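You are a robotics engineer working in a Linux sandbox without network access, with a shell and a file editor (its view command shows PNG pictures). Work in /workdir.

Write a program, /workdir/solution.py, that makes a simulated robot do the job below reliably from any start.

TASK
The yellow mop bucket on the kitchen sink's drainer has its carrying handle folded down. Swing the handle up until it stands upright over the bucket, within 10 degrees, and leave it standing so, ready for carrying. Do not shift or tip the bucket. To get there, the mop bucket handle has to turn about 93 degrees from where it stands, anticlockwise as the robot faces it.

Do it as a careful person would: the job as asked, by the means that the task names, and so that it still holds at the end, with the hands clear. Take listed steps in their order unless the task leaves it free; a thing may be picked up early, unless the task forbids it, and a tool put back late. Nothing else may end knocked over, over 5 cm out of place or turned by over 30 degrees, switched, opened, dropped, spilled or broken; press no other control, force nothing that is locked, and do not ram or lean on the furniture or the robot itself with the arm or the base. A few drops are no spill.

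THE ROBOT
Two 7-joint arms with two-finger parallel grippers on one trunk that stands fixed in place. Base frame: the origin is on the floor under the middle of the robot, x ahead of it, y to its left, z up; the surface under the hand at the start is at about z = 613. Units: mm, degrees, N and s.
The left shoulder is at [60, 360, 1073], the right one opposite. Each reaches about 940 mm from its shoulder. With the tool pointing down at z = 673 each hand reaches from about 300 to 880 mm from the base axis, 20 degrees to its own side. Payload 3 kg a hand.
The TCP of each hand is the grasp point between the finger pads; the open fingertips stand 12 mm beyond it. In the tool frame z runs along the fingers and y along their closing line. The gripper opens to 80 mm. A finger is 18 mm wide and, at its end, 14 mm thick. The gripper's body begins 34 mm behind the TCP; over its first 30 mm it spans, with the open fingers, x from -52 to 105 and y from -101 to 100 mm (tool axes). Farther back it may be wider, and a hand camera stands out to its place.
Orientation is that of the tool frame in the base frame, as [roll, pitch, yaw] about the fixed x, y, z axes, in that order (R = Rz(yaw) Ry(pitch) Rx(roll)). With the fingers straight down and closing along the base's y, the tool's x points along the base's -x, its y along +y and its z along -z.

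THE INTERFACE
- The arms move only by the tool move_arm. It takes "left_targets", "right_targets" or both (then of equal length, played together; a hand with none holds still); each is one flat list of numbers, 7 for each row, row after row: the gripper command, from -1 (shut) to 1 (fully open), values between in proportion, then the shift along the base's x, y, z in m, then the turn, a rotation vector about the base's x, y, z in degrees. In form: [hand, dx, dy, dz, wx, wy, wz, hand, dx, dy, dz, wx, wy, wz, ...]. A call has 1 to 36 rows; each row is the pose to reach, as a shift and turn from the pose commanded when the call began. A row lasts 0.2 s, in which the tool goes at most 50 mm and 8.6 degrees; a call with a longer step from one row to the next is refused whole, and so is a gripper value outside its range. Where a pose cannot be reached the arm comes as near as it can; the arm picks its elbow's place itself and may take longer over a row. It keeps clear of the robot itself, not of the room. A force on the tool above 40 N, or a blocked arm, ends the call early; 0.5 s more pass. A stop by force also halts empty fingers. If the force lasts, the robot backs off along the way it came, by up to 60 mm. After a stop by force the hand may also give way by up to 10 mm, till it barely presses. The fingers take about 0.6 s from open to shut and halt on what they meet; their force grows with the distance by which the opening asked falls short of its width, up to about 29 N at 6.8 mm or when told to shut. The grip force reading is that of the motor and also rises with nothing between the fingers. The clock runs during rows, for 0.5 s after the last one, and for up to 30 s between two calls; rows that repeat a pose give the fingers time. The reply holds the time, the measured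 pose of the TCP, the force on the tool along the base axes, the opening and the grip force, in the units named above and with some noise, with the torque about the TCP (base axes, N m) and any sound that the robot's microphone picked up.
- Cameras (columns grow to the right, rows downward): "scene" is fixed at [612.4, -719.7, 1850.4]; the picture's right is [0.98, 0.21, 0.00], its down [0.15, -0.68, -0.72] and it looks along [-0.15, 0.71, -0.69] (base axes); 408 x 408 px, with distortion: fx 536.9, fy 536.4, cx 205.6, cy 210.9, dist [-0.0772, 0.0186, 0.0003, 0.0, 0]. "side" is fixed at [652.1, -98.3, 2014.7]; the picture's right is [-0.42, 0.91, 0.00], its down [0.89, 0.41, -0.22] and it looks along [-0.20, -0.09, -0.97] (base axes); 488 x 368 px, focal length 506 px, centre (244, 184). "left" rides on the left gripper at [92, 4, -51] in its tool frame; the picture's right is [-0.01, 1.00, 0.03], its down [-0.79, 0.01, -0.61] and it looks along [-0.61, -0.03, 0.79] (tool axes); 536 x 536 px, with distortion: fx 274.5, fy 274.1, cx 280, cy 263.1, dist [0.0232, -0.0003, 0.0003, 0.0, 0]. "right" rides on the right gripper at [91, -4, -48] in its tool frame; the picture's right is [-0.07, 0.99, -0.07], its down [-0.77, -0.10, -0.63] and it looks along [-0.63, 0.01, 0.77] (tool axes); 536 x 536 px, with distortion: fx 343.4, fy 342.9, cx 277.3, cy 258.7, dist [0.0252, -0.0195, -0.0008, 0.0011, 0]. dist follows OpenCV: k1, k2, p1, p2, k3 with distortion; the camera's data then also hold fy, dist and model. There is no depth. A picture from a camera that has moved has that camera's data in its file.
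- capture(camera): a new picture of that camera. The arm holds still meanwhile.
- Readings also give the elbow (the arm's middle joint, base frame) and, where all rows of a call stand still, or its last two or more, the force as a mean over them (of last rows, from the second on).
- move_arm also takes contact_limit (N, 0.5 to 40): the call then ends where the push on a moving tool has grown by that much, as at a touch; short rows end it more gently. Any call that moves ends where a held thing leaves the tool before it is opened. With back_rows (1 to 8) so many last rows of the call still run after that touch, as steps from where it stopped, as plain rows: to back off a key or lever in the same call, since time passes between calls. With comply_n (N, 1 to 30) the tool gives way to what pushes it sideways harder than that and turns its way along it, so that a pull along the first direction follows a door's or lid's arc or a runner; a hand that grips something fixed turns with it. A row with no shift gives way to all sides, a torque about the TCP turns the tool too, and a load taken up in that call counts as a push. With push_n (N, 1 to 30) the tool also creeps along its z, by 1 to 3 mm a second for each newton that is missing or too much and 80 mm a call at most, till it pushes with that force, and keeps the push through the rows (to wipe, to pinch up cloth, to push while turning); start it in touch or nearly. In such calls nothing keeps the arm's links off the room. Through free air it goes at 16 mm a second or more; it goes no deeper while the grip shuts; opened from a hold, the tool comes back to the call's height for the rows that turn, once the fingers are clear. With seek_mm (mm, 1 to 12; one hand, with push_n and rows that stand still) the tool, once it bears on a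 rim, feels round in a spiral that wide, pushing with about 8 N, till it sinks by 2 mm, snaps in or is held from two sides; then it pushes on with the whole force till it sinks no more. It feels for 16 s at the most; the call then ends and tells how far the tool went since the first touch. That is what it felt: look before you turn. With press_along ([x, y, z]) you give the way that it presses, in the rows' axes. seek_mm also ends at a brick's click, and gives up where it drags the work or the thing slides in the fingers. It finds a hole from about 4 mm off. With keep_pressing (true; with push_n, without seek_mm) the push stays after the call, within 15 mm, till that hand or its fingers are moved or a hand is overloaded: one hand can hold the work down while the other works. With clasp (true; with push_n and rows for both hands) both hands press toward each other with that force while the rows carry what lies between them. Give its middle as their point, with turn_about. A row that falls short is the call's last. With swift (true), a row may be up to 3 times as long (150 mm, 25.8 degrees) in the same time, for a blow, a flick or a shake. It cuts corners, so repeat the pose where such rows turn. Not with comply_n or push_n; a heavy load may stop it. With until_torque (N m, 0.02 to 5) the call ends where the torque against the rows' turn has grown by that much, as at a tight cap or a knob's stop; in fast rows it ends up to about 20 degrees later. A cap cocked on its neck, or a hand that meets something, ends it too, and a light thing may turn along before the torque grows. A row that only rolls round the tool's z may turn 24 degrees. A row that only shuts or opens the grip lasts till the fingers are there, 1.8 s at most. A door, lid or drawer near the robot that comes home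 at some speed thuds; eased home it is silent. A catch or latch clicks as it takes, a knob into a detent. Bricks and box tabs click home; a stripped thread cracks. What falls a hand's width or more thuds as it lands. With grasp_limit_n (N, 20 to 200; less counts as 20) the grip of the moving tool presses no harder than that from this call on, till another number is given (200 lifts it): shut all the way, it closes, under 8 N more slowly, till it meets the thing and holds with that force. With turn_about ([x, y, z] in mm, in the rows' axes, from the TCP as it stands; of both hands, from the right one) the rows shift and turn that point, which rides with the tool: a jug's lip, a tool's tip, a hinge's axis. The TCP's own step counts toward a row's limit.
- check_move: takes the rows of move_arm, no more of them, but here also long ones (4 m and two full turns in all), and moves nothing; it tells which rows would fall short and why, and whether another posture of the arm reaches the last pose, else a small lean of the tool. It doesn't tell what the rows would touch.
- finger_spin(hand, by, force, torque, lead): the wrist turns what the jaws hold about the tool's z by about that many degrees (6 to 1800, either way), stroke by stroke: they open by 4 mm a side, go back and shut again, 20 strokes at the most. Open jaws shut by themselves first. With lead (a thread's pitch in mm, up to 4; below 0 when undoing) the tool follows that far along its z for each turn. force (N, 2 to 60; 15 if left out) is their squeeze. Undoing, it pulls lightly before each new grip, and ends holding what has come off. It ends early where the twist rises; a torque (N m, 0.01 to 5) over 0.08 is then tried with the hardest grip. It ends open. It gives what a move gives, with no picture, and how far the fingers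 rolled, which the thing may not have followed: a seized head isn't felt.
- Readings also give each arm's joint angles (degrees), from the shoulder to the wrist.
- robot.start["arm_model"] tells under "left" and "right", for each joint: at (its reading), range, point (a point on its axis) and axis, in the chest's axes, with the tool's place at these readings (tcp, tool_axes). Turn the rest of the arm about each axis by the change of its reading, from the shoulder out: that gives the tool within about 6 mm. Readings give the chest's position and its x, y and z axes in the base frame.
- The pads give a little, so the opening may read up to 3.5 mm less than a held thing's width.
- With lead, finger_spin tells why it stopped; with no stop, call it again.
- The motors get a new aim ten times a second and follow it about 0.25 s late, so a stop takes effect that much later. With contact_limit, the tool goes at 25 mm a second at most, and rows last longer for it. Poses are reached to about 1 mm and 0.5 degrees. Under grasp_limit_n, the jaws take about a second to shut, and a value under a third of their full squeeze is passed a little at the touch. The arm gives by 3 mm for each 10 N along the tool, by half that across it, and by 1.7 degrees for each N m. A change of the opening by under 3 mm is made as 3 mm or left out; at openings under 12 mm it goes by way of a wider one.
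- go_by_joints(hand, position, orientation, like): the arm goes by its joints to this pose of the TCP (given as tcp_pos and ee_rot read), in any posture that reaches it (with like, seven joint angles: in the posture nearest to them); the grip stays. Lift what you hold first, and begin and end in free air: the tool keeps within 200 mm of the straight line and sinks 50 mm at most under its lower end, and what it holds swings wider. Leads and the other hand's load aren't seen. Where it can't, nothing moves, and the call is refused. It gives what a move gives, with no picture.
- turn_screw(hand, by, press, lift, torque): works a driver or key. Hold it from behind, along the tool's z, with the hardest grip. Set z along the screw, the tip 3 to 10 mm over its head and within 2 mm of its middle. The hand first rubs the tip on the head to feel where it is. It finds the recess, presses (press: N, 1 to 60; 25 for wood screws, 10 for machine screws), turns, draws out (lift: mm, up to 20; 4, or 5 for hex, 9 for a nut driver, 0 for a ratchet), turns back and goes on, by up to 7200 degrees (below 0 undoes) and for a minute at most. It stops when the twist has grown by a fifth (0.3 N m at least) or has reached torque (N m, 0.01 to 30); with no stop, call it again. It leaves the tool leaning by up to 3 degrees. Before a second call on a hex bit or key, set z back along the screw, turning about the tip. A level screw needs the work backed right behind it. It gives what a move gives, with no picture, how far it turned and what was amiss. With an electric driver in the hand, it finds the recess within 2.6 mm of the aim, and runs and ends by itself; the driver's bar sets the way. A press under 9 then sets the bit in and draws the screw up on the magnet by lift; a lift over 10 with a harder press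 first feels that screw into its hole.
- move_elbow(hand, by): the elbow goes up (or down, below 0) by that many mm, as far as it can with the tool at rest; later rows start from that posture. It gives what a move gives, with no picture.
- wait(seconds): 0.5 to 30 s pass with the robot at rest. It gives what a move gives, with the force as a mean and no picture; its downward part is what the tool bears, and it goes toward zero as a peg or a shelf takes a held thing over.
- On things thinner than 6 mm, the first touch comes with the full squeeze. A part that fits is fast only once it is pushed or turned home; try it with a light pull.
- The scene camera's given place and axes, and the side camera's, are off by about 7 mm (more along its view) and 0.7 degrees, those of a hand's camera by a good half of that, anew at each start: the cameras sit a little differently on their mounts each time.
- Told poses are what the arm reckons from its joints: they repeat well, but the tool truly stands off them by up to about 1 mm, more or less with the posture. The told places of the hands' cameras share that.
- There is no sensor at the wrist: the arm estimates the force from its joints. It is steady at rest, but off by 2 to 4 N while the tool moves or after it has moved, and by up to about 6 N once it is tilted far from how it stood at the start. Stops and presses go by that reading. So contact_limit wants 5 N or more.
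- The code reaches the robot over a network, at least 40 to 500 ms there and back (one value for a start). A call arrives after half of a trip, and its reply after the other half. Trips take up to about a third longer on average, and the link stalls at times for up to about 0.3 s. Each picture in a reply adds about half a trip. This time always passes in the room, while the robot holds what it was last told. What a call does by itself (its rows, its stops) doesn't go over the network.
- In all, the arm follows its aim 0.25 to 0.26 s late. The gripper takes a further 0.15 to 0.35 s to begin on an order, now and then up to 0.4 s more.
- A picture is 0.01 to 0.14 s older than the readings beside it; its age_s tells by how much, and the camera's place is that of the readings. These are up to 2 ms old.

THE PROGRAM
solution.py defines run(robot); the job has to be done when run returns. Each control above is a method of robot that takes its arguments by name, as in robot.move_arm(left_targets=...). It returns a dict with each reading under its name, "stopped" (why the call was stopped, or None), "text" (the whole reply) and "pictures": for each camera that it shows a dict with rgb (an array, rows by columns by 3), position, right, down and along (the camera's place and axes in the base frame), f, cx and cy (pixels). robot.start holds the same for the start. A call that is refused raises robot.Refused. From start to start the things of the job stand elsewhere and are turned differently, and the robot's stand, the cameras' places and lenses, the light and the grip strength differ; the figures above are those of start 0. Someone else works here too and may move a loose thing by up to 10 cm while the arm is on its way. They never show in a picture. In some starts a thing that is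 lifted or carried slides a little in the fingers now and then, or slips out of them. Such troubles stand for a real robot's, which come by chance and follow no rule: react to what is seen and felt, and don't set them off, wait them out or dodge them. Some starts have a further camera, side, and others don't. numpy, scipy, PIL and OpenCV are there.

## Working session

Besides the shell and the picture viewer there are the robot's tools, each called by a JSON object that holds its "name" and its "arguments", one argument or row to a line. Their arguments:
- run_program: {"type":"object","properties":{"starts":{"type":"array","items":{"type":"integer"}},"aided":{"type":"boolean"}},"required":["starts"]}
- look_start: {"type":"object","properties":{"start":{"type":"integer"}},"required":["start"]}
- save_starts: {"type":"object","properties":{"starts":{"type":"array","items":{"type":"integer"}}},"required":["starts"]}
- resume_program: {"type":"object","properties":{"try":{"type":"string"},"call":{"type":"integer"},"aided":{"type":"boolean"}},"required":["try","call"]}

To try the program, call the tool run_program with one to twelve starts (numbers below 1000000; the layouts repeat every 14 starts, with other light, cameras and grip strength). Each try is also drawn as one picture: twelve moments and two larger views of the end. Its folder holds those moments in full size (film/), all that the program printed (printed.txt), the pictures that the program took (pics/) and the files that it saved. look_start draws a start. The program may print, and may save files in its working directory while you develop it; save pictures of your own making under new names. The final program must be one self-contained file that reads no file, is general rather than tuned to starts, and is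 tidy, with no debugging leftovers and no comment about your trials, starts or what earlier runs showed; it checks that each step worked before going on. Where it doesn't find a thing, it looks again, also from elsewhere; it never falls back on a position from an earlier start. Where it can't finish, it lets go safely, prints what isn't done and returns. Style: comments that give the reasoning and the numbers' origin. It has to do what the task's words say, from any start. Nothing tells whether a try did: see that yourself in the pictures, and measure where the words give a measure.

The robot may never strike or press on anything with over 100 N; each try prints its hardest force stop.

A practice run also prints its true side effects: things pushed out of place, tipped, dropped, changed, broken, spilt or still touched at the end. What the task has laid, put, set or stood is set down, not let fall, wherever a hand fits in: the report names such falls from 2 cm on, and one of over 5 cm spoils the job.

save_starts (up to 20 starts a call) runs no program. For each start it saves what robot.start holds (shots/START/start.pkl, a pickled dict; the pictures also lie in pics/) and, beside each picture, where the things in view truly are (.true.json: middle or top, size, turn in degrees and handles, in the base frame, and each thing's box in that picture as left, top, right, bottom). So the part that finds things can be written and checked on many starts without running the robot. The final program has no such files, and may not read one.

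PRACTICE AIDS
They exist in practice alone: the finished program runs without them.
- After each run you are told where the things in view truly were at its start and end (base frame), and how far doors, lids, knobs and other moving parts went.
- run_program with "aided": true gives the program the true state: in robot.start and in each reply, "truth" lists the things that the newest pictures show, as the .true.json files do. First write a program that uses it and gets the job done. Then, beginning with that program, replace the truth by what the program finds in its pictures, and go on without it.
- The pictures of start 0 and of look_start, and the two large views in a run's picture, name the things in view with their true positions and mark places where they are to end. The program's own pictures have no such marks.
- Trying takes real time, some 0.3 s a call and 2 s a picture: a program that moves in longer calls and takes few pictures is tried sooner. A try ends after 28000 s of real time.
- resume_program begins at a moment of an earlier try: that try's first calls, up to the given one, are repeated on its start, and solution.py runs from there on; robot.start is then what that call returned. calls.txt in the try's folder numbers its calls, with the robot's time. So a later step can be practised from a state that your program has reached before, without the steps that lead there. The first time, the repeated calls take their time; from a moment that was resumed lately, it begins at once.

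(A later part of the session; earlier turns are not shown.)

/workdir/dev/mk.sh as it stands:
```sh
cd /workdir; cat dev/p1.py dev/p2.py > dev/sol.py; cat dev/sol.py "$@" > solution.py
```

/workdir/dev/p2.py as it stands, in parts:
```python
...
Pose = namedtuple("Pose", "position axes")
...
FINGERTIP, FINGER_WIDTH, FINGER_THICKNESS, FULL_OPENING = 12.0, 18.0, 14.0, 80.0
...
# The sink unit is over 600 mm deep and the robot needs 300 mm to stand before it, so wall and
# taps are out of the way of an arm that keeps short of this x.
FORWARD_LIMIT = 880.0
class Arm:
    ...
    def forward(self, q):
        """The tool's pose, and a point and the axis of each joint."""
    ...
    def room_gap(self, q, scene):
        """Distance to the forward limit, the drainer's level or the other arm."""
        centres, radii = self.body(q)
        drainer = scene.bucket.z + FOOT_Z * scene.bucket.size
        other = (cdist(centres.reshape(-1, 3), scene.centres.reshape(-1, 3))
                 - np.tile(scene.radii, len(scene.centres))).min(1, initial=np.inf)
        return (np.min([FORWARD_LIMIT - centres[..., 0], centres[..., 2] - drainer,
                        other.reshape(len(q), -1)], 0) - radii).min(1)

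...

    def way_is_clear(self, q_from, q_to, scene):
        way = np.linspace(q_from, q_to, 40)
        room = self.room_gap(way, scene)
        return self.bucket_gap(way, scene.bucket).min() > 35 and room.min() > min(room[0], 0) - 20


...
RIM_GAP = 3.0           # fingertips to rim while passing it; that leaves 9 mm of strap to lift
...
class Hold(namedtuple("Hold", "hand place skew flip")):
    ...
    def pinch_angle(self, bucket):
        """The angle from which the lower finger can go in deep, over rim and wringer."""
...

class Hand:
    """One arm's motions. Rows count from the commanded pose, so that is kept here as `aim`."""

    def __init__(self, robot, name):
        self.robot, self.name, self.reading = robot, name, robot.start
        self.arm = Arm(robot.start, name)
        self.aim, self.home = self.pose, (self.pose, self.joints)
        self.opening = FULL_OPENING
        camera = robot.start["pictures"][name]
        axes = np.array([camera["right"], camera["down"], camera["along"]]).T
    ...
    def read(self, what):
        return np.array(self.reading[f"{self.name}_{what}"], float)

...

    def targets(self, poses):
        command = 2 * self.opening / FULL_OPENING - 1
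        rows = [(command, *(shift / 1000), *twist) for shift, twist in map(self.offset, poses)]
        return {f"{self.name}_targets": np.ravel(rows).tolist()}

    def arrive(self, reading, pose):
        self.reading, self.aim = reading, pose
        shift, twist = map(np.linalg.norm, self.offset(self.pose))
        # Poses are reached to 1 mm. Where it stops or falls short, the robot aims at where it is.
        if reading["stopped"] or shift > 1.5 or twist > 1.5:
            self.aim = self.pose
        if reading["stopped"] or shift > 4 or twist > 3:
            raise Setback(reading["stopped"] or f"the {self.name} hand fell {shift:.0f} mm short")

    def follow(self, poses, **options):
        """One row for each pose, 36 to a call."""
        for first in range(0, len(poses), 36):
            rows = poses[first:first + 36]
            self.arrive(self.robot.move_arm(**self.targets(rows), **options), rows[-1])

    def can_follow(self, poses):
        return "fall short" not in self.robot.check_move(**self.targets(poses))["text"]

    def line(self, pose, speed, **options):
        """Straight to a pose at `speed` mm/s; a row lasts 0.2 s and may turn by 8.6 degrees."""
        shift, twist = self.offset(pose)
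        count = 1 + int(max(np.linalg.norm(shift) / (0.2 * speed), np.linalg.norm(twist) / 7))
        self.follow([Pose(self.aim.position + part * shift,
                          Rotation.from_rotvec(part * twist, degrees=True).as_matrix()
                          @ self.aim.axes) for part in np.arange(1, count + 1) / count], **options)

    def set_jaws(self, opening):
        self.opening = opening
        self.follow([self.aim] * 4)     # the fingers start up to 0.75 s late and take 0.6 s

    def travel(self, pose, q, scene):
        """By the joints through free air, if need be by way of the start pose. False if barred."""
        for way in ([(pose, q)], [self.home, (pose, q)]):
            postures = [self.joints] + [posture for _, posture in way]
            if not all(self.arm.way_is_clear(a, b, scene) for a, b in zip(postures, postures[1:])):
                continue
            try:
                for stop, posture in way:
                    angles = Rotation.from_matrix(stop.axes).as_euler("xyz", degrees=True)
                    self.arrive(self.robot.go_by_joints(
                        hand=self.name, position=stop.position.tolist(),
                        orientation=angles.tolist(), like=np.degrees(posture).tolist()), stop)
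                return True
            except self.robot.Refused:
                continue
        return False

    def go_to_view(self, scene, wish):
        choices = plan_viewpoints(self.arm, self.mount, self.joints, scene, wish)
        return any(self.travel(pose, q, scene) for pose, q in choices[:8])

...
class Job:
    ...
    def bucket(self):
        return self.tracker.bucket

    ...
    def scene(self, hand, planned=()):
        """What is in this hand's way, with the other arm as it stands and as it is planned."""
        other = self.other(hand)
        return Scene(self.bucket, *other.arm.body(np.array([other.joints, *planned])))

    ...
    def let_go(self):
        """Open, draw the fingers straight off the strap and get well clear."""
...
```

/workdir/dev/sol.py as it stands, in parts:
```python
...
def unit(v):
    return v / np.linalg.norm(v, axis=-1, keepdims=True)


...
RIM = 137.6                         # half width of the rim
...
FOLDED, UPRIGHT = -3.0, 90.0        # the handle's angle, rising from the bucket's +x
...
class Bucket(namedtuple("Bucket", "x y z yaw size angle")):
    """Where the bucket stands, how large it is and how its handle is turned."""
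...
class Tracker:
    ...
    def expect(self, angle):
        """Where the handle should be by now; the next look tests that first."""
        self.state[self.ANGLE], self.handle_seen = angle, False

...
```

```bash
cd /workdir && python3 - <<'E'
p=open('dev/p2.py').read()
def rep(a,b,n=1):
    global p
    assert p.count(a)==n,(a,p.count(a))
    p=p.replace(a,b)
def between(a,b,new):
    global p
    i=p.index(a); j=p.index(b,i); p=p[:i]+new+p[j:]
between('    def targets(self, poses):','    def arrive(','''    def targets(self, poses):
        rows, before = [], np.zeros(3)
        for shift, twist in map(self.offset, poses):
            if np.linalg.norm(twist - before) > 180:    # past half a turn, keep on the same way
                twist -= 360 * unit(twist)
            rows += [2 * self.opening / FULL_OPENING - 1, *(shift / 1000), *twist]
            before = twist
        return {f"{self.name}_targets": [float(number) for number in rows]}

''')
between('    def travel(self','    def go_to_view(','''    def travel(self, pose, q, scene, onward=()):
        """Through free air to a pose, provided the onward poses are in reach from there.

        The tool takes the path that turning the joints evenly toward posture q gives it, which
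        avoids joint limits, or else the same by way of the start posture. False if both are barred.
        """
        for postures in ([self.joints, q], [self.joints, self.home[1], q]):
            way = np.vstack([np.linspace(a, b, 120) for a, b in zip(postures, postures[1:])])
            path = [Pose(*tool) for tool in zip(*self.arm.forward(way)[0])]
            if self.arm.way_is_clear(way, scene) and self.can_follow([*path[::20], pose, *onward]):
                self.follow([*thin_out(path), pose, pose])
                return True
        return False

''')
rep('''    def way_is_clear(self, q_from, q_to, scene):
        way = np.linspace(q_from, q_to, 40)
''','''    def way_is_clear(self, way, scene):
''')
rep('''class Hand:
''','''def thin_out(path):
    """Rows from a densely sampled path, up to 30 mm and 5 degrees apart: a calm 150 mm/s."""
    last = path[0]
    for pose, ahead in zip(path, path[1:]):
        twist = np.degrees(Rotation.from_matrix(ahead.axes @ last.axes.T).magnitude())
        if np.linalg.norm(ahead.position - last.position) > 30 or twist > 5:
            last = pose
            yield pose


class Hand:
''')
rep('''        return (np.min([FORWARD_LIMIT - centres[..., 0], centres[..., 2] - drainer,
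''','''        forward = max(FORWARD_LIMIT, scene.bucket.x + RIM * scene.bucket.size)
        return (np.min([forward - centres[..., 0], centres[..., 2] - drainer,
''')
rep('''# taps are out of the way of an arm that keeps short of this x.''','''# taps are out of the way of an arm that keeps short of this x, or of the bucket's far side.''')
open('dev/p2.py','w').write(p)
E
cat > dev/x2.py <<'E'


def _sweep(self,hand,hold):
    P=self.robot; b=self.bucket
    def arc(b,s,e,back): return [hold.pose(b,a,back) for a in np.linspace(s,e,2+int(abs(e-s)/3))[1:]]
    log=[]
    for back in (8,6.5,5,3,0,-2,-3.5,-5):
        b=Bucket(*P.truth); t0=P.truth.copy(); A=hold.pinch_angle(b)
        hand.line(hold.pose(b,b.angle,20),40); hand.line(hold.pose(b,b.angle,back),20)
        hand.follow(arc(b,b.angle,A,back)); a1=P.truth.copy()
        hand.follow(arc(b,A,FOLDED,back)); log.append(f'gap {RIM_GAP+back} from {t0[5]:.0f} hand {A:.0f} handle {a1[5]:.1f} shift {(a1-t0)[:4].round(1)} down {P.truth[5]:.1f} {(P.truth-t0)[:4].round(1)}')
    b=Bucket(*P.truth); A=hold.pinch_angle(b)
    hand.line(hold.pose(b,b.angle,20),40); hand.line(hold.pose(b,b.angle,0),20); hand.follow(arc(b,b.angle,A,0)); hand.line(hold.pose(b,A,-10),20)
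    for a in (90,82,75,65,55,45,35):
        hand.set_jaws(0.); hand.follow(arc(b,A,a,-10)); hand.set_jaws(32.); P.wait(seconds=2); A=a; log.append(f'released at {a}: {P.truth[5]:.1f}')
        if a-10<hold.pinch_angle(b): break
    hand.set_jaws(0.); hand.follow(arc(b,A,90,-10)); self.tracker.expect(90)
    self.let_go(); print('\n'.join(log)); raise SystemExit
Job.swing_up=_sweep
_run2=run
def run(robot):
    try: _run2(robot)
    except SystemExit: pass
E
bash dev/mk.sh dev/wrap.py dev/x2.py
```

```text
(no output)
```

{"name": "run_program", "arguments": {
  "starts": [4,6,10],
  "aided": true
}}

```text
start 4: the program ran to its end; ended at 95 s after 127 calls; force stops 0; side effects: none; picture: runs/010_start4/film.png
truly, at the start (base frame, mm): mop bucket handle middle [519.0, -210.0, 1116.0], turned to 93.0 degrees (shut 93.0, open -93.0); mop bucket middle [584.0, -152.0, 1025.0], turned -48.0 degrees
truly, at the end (base frame, mm): mop bucket handle middle [519.0, -210.0, 1116.0], turned to 93.0 degrees (shut 93.0, open -93.0); mop bucket middle [584.0, -152.0, 1025.0], turned -48.0 degrees
truly, parts that move: mop bucket handle turns from 93 (shut) to -93 (open) degrees: 93 at the start, 93 to 93 on the way, 93 at the end
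ang -3.0  
LOOK True err [0.0, 0.2, -1.0, -0.1, -0.0, -0.1] moved 0.2 handle True 0.7s
   check: left hand would fall short: row 2 (row 2: the arm would meet the other arm; short by 25.0 mm and 0.0 degrees; another posture of the arm reaches the last pose)
Setback: the left arm can't follow the swing in this posture.
  71s wait r [364, -350, 1448] F [0.7, -1.5, 1.0] w 80.0 q [7, -44, -8, 107, 10, 95, -57]  d [0.0, 0.0, 0.0, 0.0] ang -3.0  
LOOK True err [0.1, 0.1, -1.0, -0.1, -0.0, -0.1] moved 0.2 handle True 0.7s
  75s move r [364, -350, 1448] F [0.5, -1.5, 1.0] w 80.0 q [7, -44, -8, 107, 10, 95, -57]  d [0.0, 0.0, 0.0, 0.0] ang -3.0  
LOOK True err [0.1, 0.1, -1.0, -0.1, -0.0, -0.1] moved 0.2 handle True 0.6s
  78s move l [341, -195, 1289] F [-0.3, -4.7, 3.5] w 31.6 q [68, 15, 19, 96, -92, 106, -162]  d [0.0, 0.0, 0.0, 0.0] ang -3.0  
  79s move l [340, -195, 1289] F [-0.3, -4.5, 3.4] w 31.6 q [68, 15, 19, 96, -92, 106, -162]  d [0.0, 0.0, 0.0, 0.0] ang -3.0  
LOOK True err [0.1, 0.1, -1.0, -0.1, -0.0, -0.1] moved 0.1 handle True 0.6s
   check: left hand would fall short: row 2, 3 (row 2: the arm would meet the other arm; short by 69.0 mm and 0.0 degrees; another posture of the arm reaches the last pose)
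Setback: the left arm can't follow the swing in this posture.
  83s wait r [364, -349, 1448] F [0.2, 0.1, 0.1] w 80.0 q [7, -44, -7, 107, 10, 95, -57]  d [0.0, 0.0, 0.0, 0.0] ang -3.0  
LOOK True err [0.1, 0.1, -1.0, -0.1, -0.0, -0.1] moved 0.1 handle True 0.6s
  87s move r [380, -361, 1452] F [-0.7, -1.0, 0.6] w 80.0 q [4, -37, -10, 101, 16, 101, -44]  d [0.0, 0.0, 0.0, 0.0] ang -3.0  
LOOK True err [0.2, 0.1, -1.0, -0.1, 0.0, 0.2] moved 0.3 handle True 0.6s
  90s move l [333, -164, 1290] F [0.3, -3.2, 2.4] w 31.6 q [66, 4, 19, 108, -91, 98, -159]  d [0.0, 0.0, 0.0, 0.0] ang -3.0  
  91s move l [332, -165, 1290] F [0.2, -3.2, 2.5] w 31.6 q [66, 5, 19, 108, -91, 98, -159]  d [0.0, 0.0, 0.0, 0.0] ang -3.0  
LOOK True err [0.3, 0.2, -1.1, -0.2, 0.0, 0.1] moved 0.2 handle True 0.7s
   check: left hand would fall short: row 2 (row 2: the arm would meet the other arm; short by 40.0 mm and 0.0 degrees; another posture of the arm reaches the last pose)
Setback: the left arm can't follow the swing in this posture.
  95s wait r [380, -362, 1451] F [0.2, -1.0, 0.6] w 80.0 q [4, -38, -10, 101, 16, 101, -44]  d [0.0, 0.0, 0.0, 0.0] ang -3.0  
LOOK True err [0.3, 0.2, -1.1, -0.2, 0.1, 0.0] moved 0.1 handle True 0.7s
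Not done: the handle wasn't seen standing upright.

start 6: the program ran to its end; ended at 222 s after 110 calls; force stops 0; side effects: none; picture: runs/010_start6/film.png
truly, at the start (base frame, mm): mop bucket handle middle [695.0, -28.0, 1149.0], turned to 93.0 degrees (shut 93.0, open -93.0)
truly, at the end (base frame, mm): mop bucket handle middle [767.0, -97.0, 1254.0], turned to 0.0 degrees (shut 93.0, open -93.0); mop bucket middle [767.0, -97.0, 1045.0], turned -134.0 degrees
truly, parts that move: mop bucket handle turns from 93 (shut) to -93 (open) degrees: 93 at the start, 0 to 93 on the way, 0 at the end
191s move r [658, -166, 1272] F [-2.1, 0.8, -0.3] w 8.3 q [31, -6, -13, 108, 2, 45, -33]  d [1.0, 0.0, 0.0, 0.1] ang 74.9  
  193s move r [644, -153, 1265] F [0.0, 1.6, 1.7] w 8.3 q [30, -9, -9, 114, -13, 37, -24]  d [1.0, 0.0, 0.0, 0.1] ang 65.1  
  195s move r [644, -153, 1265] F [-1.5, 0.3, 0.0] w 32.3 q [30, -9, -9, 115, -13, 37, -24]  d [1.0, 0.0, 0.0, 0.1] ang 59.6  
  198s wait r [644, -153, 1265] F [-1.4, 0.3, 0.1] w 32.3 q [30, -9, -9, 115, -13, 37, -24]  d [1.0, 0.0, 0.0, 0.1] ang 59.6  
  200s move r [644, -153, 1265] F [-1.2, 1.1, 1.2] w 8.3 q [30, -9, -9, 115, -13, 37, -24]  d [1.0, 0.0, 0.0, 0.1] ang 64.9  
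  202s move r [630, -140, 1254] F [0.6, 0.1, -1.1] w 8.3 q [27, -11, -4, 120, -31, 32, -13]  d [1.0, 0.0, 0.0, 0.1] ang 54.9  
  204s move r [630, -140, 1254] F [0.9, 0.8, -1.1] w 32.3 q [27, -11, -4, 120, -31, 32, -13]  d [1.0, 0.0, 0.0, 0.1] ang 49.3  
  206s wait r [630, -140, 1254] F [0.9, 0.7, -1.0] w 32.3 q [27, -11, -4, 120, -31, 32, -13]  d [1.0, 0.0, 0.0, 0.1] ang 49.4  
  208s move r [630, -140, 1254] F [1.1, 1.2, -0.1] w 8.3 q [27, -11, -4, 120, -31, 32, -13]  d [1.0, 0.0, 0.0, 0.1] ang 54.6  
  212s move r [680, -188, 1276] F [-4.8, 1.4, 2.3] w 8.3 q [28, 1, -17, 96, 20, 59, -42]  d [0.0, 0.0, 0.0, 0.1] ang 89.8  
  214s move r [681, -188, 1275] F [-0.5, 1.7, -1.2] w 32.3 q [28, 1, -17, 96, 20, 59, -42]  d [0.0, 0.0, 0.0, 0.1] ang 90.0  
  216s move r [660, -211, 1328] F [-1.0, 2.7, -1.2] w 32.3 q [27, -3, -17, 93, 18, 66, -40]  d [0.0, 0.0, 0.0, 0.1] ang 90.0  
LOOK True err [0.5, 0.4, -0.1, 0.1, 0.1, 0.2] moved 0.3 handle True 0.6s
  222s move r [660, -210, 1458] F [-1.9, 2.8, -2.0] w 32.3 q [23, 10, -18, 56, 23, 90, -36]  d [0.0, 0.0, 0.0, 0.1] ang 90.0  
gap 11.0 from -3 hand 45 handle -3.0 shift [1.  0.  0.  0.1] down -3.0 [1. 0. 0. 0.]
gap 9.5 from -3 hand 45 handle 38.9 shift [0.  0.  0.  0.1] down -3.0 [0. 0. 0. 0.]
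gap 8.0 from -3 hand 45 handle 39.3 shift [0.  0.  0.  0.1] down -3.0 [0. 0. 0. 0.]
gap 6.0 from -3 hand 45 handle 39.3 shift [0.  0.  0.  0.1] down -3.0 [0. 0. 0. 0.]
gap 3.0 from -3 hand 45 handle 39.5 shift [0.  0.  0.  0.1] down -3.0 [0. 0. 0. 0.]
gap 1.0 from -3 hand 45 handle 39.3 shift [0.  0.  0.  0.1] down -3.0 [0. 0. 0. 0.]
gap -0.5 from -3 hand 45 handle 39.5 shift [0.  0.  0.  0.1] down -3.0 [0. 0. 0. 0.]
gap -2.0 from -3 hand 45 handle 39.0 shift [0.  0.  0.  0.1] down -3.0 [0.  0.  0.  0.1]
released at 90: 89.9
released at 82: 76.5
released at 75: 69.6
released at 65: 59.6
released at 55: 49.4

start 10: the program ran to its end; ended at 216 s after 111 calls; force stops 0; side effects: none; picture: runs/010_start10/film.png
truly, at the start (base frame, mm): mop bucket handle middle [658.0, 155.0, 1129.0], turned to 93.0 degrees (shut 93.0, open -93.0)
truly, at the end (base frame, mm): mop bucket handle middle [708.0, 74.0, 1227.0], turned to 0.3 degrees (shut 93.0, open -93.0); mop bucket middle [708.0, 74.0, 1032.0], turned -148.0 degrees
truly, parts that move: mop bucket handle turns from 93 (shut) to -93 (open) degrees: 93 at the start, 0.3 to 93 on the way, 0.3 at the end
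 F [0.7, -1.8, -0.8] w 7.9 q [22, -3, 16, 111, -25, 38, 17]  d [1.0, -1.0, 0.0, 0.4] ang 75.0  
  187s move r [569, 39, 1227] F [-0.6, -3.1, -1.9] w 7.9 q [23, -2, 19, 110, -39, 43, 24]  d [1.0, -1.0, 0.0, 0.4] ang 65.0  
  189s move r [569, 39, 1227] F [0.2, -2.0, -2.5] w 31.9 q [23, -2, 19, 110, -39, 43, 24]  d [1.0, -1.0, 0.0, 0.4] ang 58.8  
  192s wait r [569, 39, 1227] F [0.3, -1.9, -2.5] w 31.9 q [23, -2, 19, 110, -39, 43, 24]  d [1.0, -1.0, 0.0, 0.4] ang 58.8  
  194s move r [569, 39, 1227] F [0.2, -1.9, -1.6] w 7.9 q [23, -2, 19, 110, -39, 43, 24]  d [1.0, -1.0, 0.0, 0.4] ang 65.0  
  195s move r [561, 52, 1219] F [-1.9, -3.5, -0.7] w 7.9 q [25, 0, 21, 109, -52, 50, 30]  d [1.0, -1.0, 0.0, 0.4] ang 55.3  
  197s move r [561, 52, 1218] F [-2.0, -2.3, -1.6] w 32.0 q [25, 0, 21, 109, -52, 50, 30]  d [1.0, -1.0, 0.0, 0.4] ang 49.0  
  200s wait r [561, 52, 1218] F [-2.0, -2.3, -1.4] w 32.0 q [25, 0, 21, 109, -52, 50, 30]  d [1.0, -1.0, 0.0, 0.4] ang 49.0  
  202s move r [561, 52, 1218] F [-1.7, -2.5, -1.0] w 7.9 q [25, 0, 21, 108, -52, 50, 30]  d [1.0, -1.0, 0.0, 0.4] ang 55.2  
  205s move r [592, 2, 1237] F [1.7, -0.9, -0.2] w 7.9 q [22, -4, 12, 113, -1, 35, 3]  d [1.0, -1.0, 0.0, 0.4] ang 89.7  
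  207s move r [592, 2, 1237] F [0.9, -1.6, -1.6] w 31.9 q [22, -4, 12, 113, -1, 35, 3]  d [1.0, -1.0, 0.0, 0.4] ang 89.7  
  209s move r [562, -16, 1285] F [-0.5, -1.1, -2.7] w 31.9 q [22, -11, 12, 113, 2, 41, 1]  d [1.0, -1.0, 0.0, 0.4] ang 89.7  
LOOK True err [-0.7, -0.2, -0.8, 0.0, 0.3, -0.2] moved 2.2 handle True 3.1s
  216s move r [562, -17, 1415] F [-0.8, -2.5, -0.6] w 31.9 q [21, -7, 12, 89, 0, 61, 2]  d [1.0, -1.0, 0.0, 0.4] ang 89.7  
gap 11.0 from -3 hand 52 handle -3.0 shift [ 0.   0.   0.  -0.2] down -3.0 [ 0.   0.   0.  -0.2]
gap 9.5 from -3 hand 53 handle 45.5 shift [0. 0. 0. 0.] down -3.0 [0.  0.  0.  0.1]
gap 8.0 from -3 hand 53 handle 46.0 shift [ 0.   0.   0.  -0.1] down -3.0 [1.  0.  0.  0.2]
gap 6.0 from -3 hand 53 handle 46.8 shift [ 0.   0.   0.  -0.2] down -3.0 [0. 0. 0. 0.]
gap 3.0 from -3 hand 53 handle 46.2 shift [ 0.   0.   0.  -0.2] down -3.0 [0. 0. 0. 0.]
gap 1.0 from -3 hand 53 handle 46.4 shift [ 0.   0.   0.  -0.2] down -3.0 [0. 0. 0. 0.]
gap -0.5 from -3 hand 53 handle 46.3 shift [ 0.  -1.   0.   0.3] down -3.0 [ 0.  -1.   0.   0.1]
gap -2.0 from -3 hand 52 handle 45.8 shift [0.  0.  0.  0.1] down -3.0 [0.  0.  0.  0.1]
released at 90: 89.7
released at 82: 81.9
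released at 75: 68.8
released at 65: 58.8
released at 55: 49.0
```

View /workdir/runs/010_start4/film.png

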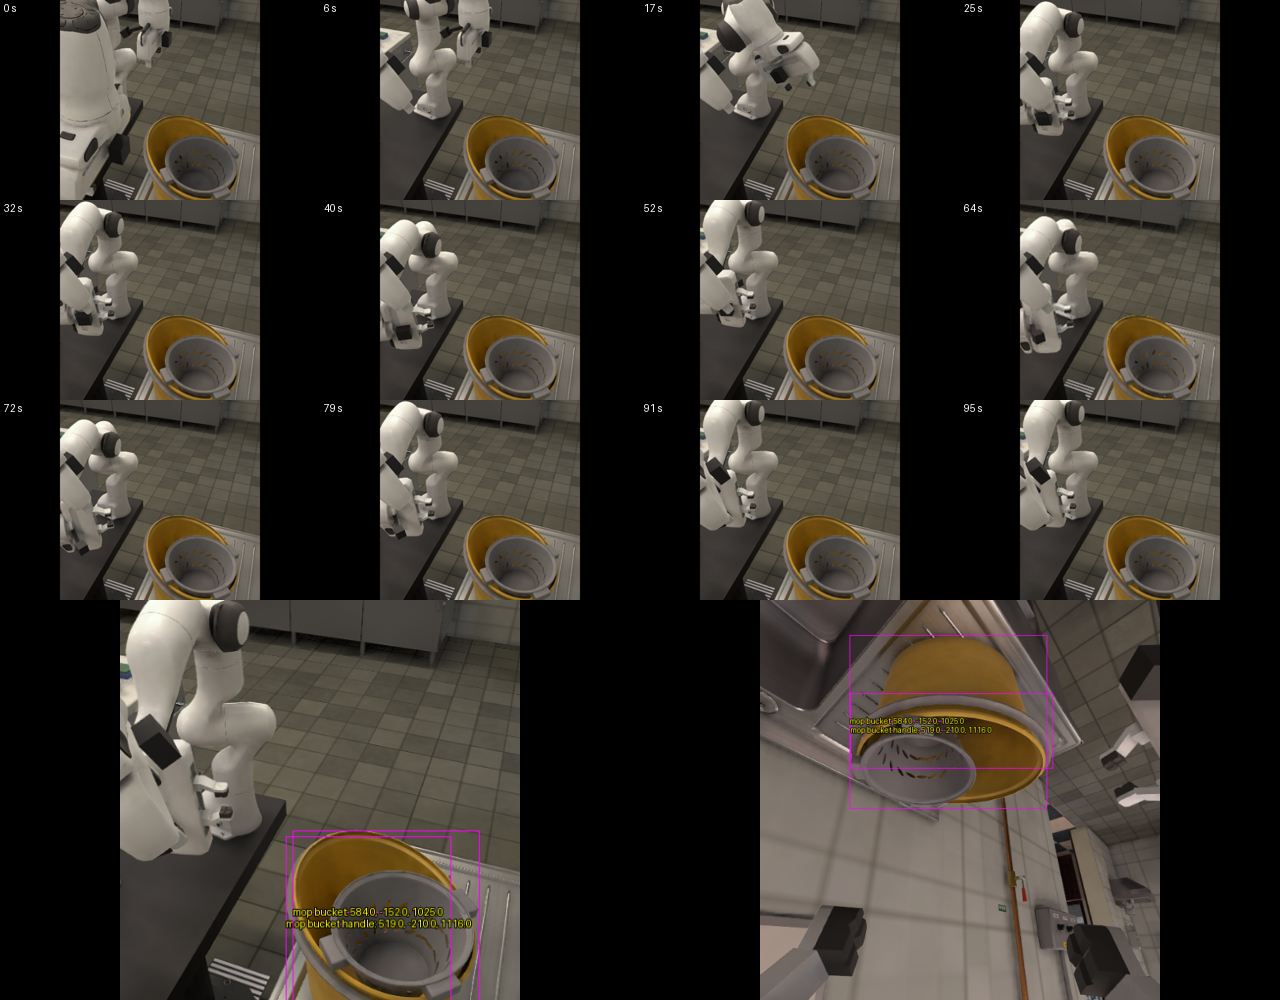

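```bash
cd /workdir && for s in 4 6 10; do head -16 runs/010_start$s/printed.txt | cut -c1-130; done
```

```text
LOOK True err [2.0, 2.0, -1.3, 0.1, -0.2, 0.2] moved 0.0 handle True 1.2s
  6s move r [365, -348, 1448] F [-1.0, -1.5, 1.9] w 80.0 q [7, -44, -7, 107, 10, 95, -57]  d [0.0, 0.0, 0.0, 0.0] ang -3.0  
LOOK True err [1.7, 0.9, -2.5, 0.0, 0.5, 0.1] moved 0.2 handle True 0.7s
  9s move l [435, 68, 1424] F [-0.7, -0.9, -1.9] w 80.0 q [34, -22, -5, 99, 24, 80, 33]  d [0.0, 0.0, 0.0, 0.0] ang -3.0  
LOOK True err [1.3, 0.2, -1.2, -0.0, 0.3, 0.1] moved 0.3 handle True 0.7s
  17s move l [462, -107, 1342] F [1.0, 0.6, 1.1] w 80.0 q [45, 1, 12, 86, -29, 76, -42]  d [0.0, 0.0, 0.0, 0.0] ang -3.0  
LOOK True err [0.1, 0.3, -1.1, -0.0, -0.0, -0.0] moved 0.3 handle True 0.7s
  23s move l [341, -196, 1289] F [0.2, -3.6, 1.7] w 80.0 q [67, 15, 20, 95, -92, 107, 18]  d [0.0, 0.0, 0.0, 0.0] ang -3.0  
  25s move l [341, -196, 1289] F [0.8, -2.5, 3.5] w 31.6 q [67, 15, 20, 96, -92, 107, 18]  d [0.0, 0.0, 0.0, 0.0] ang -3.0  
LOOK True err [0.1, 0.3, -1.1, -0.0, -0.0, 0.0] moved 0.3 handle True 0.7s
   check: left hand would fall short: row 2, 3 (row 2: the arm would meet the other arm; short by 68.0 mm and 0.0 degrees; another
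Setback: the left arm can't follow the swing in this posture.
  29s wait r [366, -348, 1448] F [-0.5, -0.9, 1.2] w 80.0 q [7, -44, -7, 107, 10, 95, -56]  d [0.0, 0.0, 0.0, 0.0] ang -3.0  
LOOK True err [0.1, 0.3, -1.1, -0.0, -0.1, 0.0] moved 0.2 handle True 0.7s
  32s move r [364, -350, 1448] F [-0.6, -0.8, 0.7] w 80.0 q [7, -44, -8, 107, 10, 95, -57]  d [0.0, 0.0, 0.0, 0.0] ang -3.0  
LOOK True err [0.0, 0.2, -1.1, -0.1, -0.1, -0.1] moved 0.2 handle True 0.7s
LOOK True err [1.7, 3.4, -0.7, 0.5, 0.9, 0.0] moved 0.0 handle True 1.3s
  6s move l [612, 157, 1484] F [-0.6, -0.5, 0.5] w 80.0 q [6, 18, 10, 36, 17, 106, -30]  d [0.0, 0.0, 0.0, 0.0] ang -3.0  
LOOK True err [2.8, 3.1, -1.6, 0.5, 0.5, 0.0] moved 0.1 handle True 0.7s
  13s move r [542, -232, 1456] F [-1.0, 3.1, 0.1] w 80.0 q [15, -18, -9, 93, 30, 80, 39]  d [0.0, 0.0, 0.0, 0.0] ang -3.0  
LOOK True err [1.6, 1.2, -2.2, 0.3, 0.3, -0.1] moved 0.1 handle True 0.9s
  23s move r [638, -91, 1372] F [-1.1, 0.9, -0.7] w 80.0 q [29, 13, 5, 63, -26, 91, -42]  d [0.0, 0.0, 0.0, 0.0] ang -3.0  
LOOK True err [1.6, 0.7, -1.1, 0.2, 0.1, -0.1] moved 0.3 handle True 0.7s
  32s move r [495, -80, 1322] F [0.3, 1.5, -0.5] w 80.0 q [38, -26, 9, 134, -100, 62, 22]  d [0.0, 0.0, 0.0, 0.0] ang -3.0  
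  34s move r [495, -80, 1322] F [0.3, 1.4, -0.6] w 32.0 q [38, -26, 9, 134, -100, 62, 22]  d [0.0, 0.0, 0.0, 0.0] ang -3.0  
LOOK True err [1.1, 0.7, -0.5, 0.2, -0.1, -0.1] moved 0.2 handle True 0.7s
  42s move r [514, -85, 1223] F [0.5, 1.2, 0.9] w 32.0 q [36, -19, 10, 140, -107, 64, 36]  d [0.0, 0.0, 0.0, 0.0] ang -3.0  
LOOK True err [0.8, 0.6, -0.4, 0.2, -0.1, -0.0] moved 0.2 handle True 0.6s
  50s move r [528, -89, 1144] F [-0.2, 2.5, 1.7] w 32.0 q [35, -10, 11, 143, -112, 69, 46]  d [0.0, 0.0, 0.0, 0.0] ang -3.0  
LOOK True err [0.5, 0.5, -0.2, 0.2, -0.3, 0.3] moved 0.2 handle True 0.7s
  55s move r [563, -96, 1147] F [-2.0, 2.6, 0.0] w 32.0 q [33, -7, 9, 139, -116, 66, 47]  d [0.0, 0.0, 0.0, 0.0] ang -3.0  
LOOK True err [0.5, 0.5, -0.2, 0.2, -0.3, 0.1] moved 0.1 handle True 0.7s
LOOK True err [-2.0, 0.9, 1.3, -0.3, 0.0, 0.1] moved 0.0 handle True 1.2s
  6s move l [507, 299, 1465] F [0.0, -3.0, -0.2] w 80.0 q [7, -20, -5, 88, 15, 91, -47]  d [0.0, 0.0, 0.0, 0.0] ang -3.0  
LOOK True err [0.4, 0.2, 0.4, -0.2, 0.2, -0.1] moved 0.1 handle True 0.6s
  13s move r [460, -24, 1444] F [0.2, -1.3, -1.8] w 80.0 q [35, -16, 10, 93, -22, 75, -37]  d [0.0, 0.0, 0.0, 0.0] ang -3.0  
LOOK True err [0.1, -0.1, -0.4, -0.2, 0.2, -0.2] moved 0.1 handle True 0.6s
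  21s move r [639, -40, 1359] F [-0.5, -0.5, -1.4] w 80.0 q [22, 11, 0, 70, 23, 80, 46]  d [0.0, 0.0, 0.0, 0.0] ang -3.0  
LOOK True err [-1.0, -0.0, -0.5, -0.2, -0.4, -0.1] moved 0.1 handle True 0.6s
  32s move r [442, 130, 1304] F [0.0, -4.0, -4.0] w 80.0 q [46, 9, 28, 101, -94, 98, 18]  d [0.0, 0.0, 0.0, 0.0] ang -3.0  
  32s move r [443, 130, 1304] F [0.1, -3.9, -4.1] w 80.0 q [46, 9, 28, 101, -94, 98, 18]  d [0.0, 0.0, 0.0, 0.0] ang -3.0  
  34s move r [443, 130, 1304] F [0.0, -3.9, -4.2] w 32.3 q [46, 9, 28, 101, -94, 98, 18]  d [0.0, 0.0, 0.0, 0.0] ang -3.0  
LOOK True err [-0.9, 0.0, -0.9, -0.2, -0.4, -0.1] moved 0.1 handle True 0.6s
  41s move r [462, 122, 1204] F [-1.6, -1.9, -2.0] w 32.3 q [46, 14, 27, 108, -96, 98, 29]  d [0.0, 0.0, 0.0, 0.0] ang -3.0  
LOOK True err [-0.9, -0.1, -0.8, -0.2, -0.4, -0.1] moved 0.2 handle True 0.6s
  47s move r [476, 116, 1124] F [1.1, -1.4, -4.2] w 32.3 q [49, 20, 22, 110, -96, 98, 37]  d [0.0, 0.0, 0.0, 0.0] ang -3.0  
LOOK True err [-1.2, -0.1, -0.7, -0.2, -0.5, 0.2] moved 0.3 handle True 0.6s
  51s move r [508, 103, 1127] F [-1.0, -3.4, -3.6] w 32.3 q [46, 20, 20, 110, -98, 94, 36]  d [0.0, 0.0, 0.0, 0.0] ang -3.0  
```

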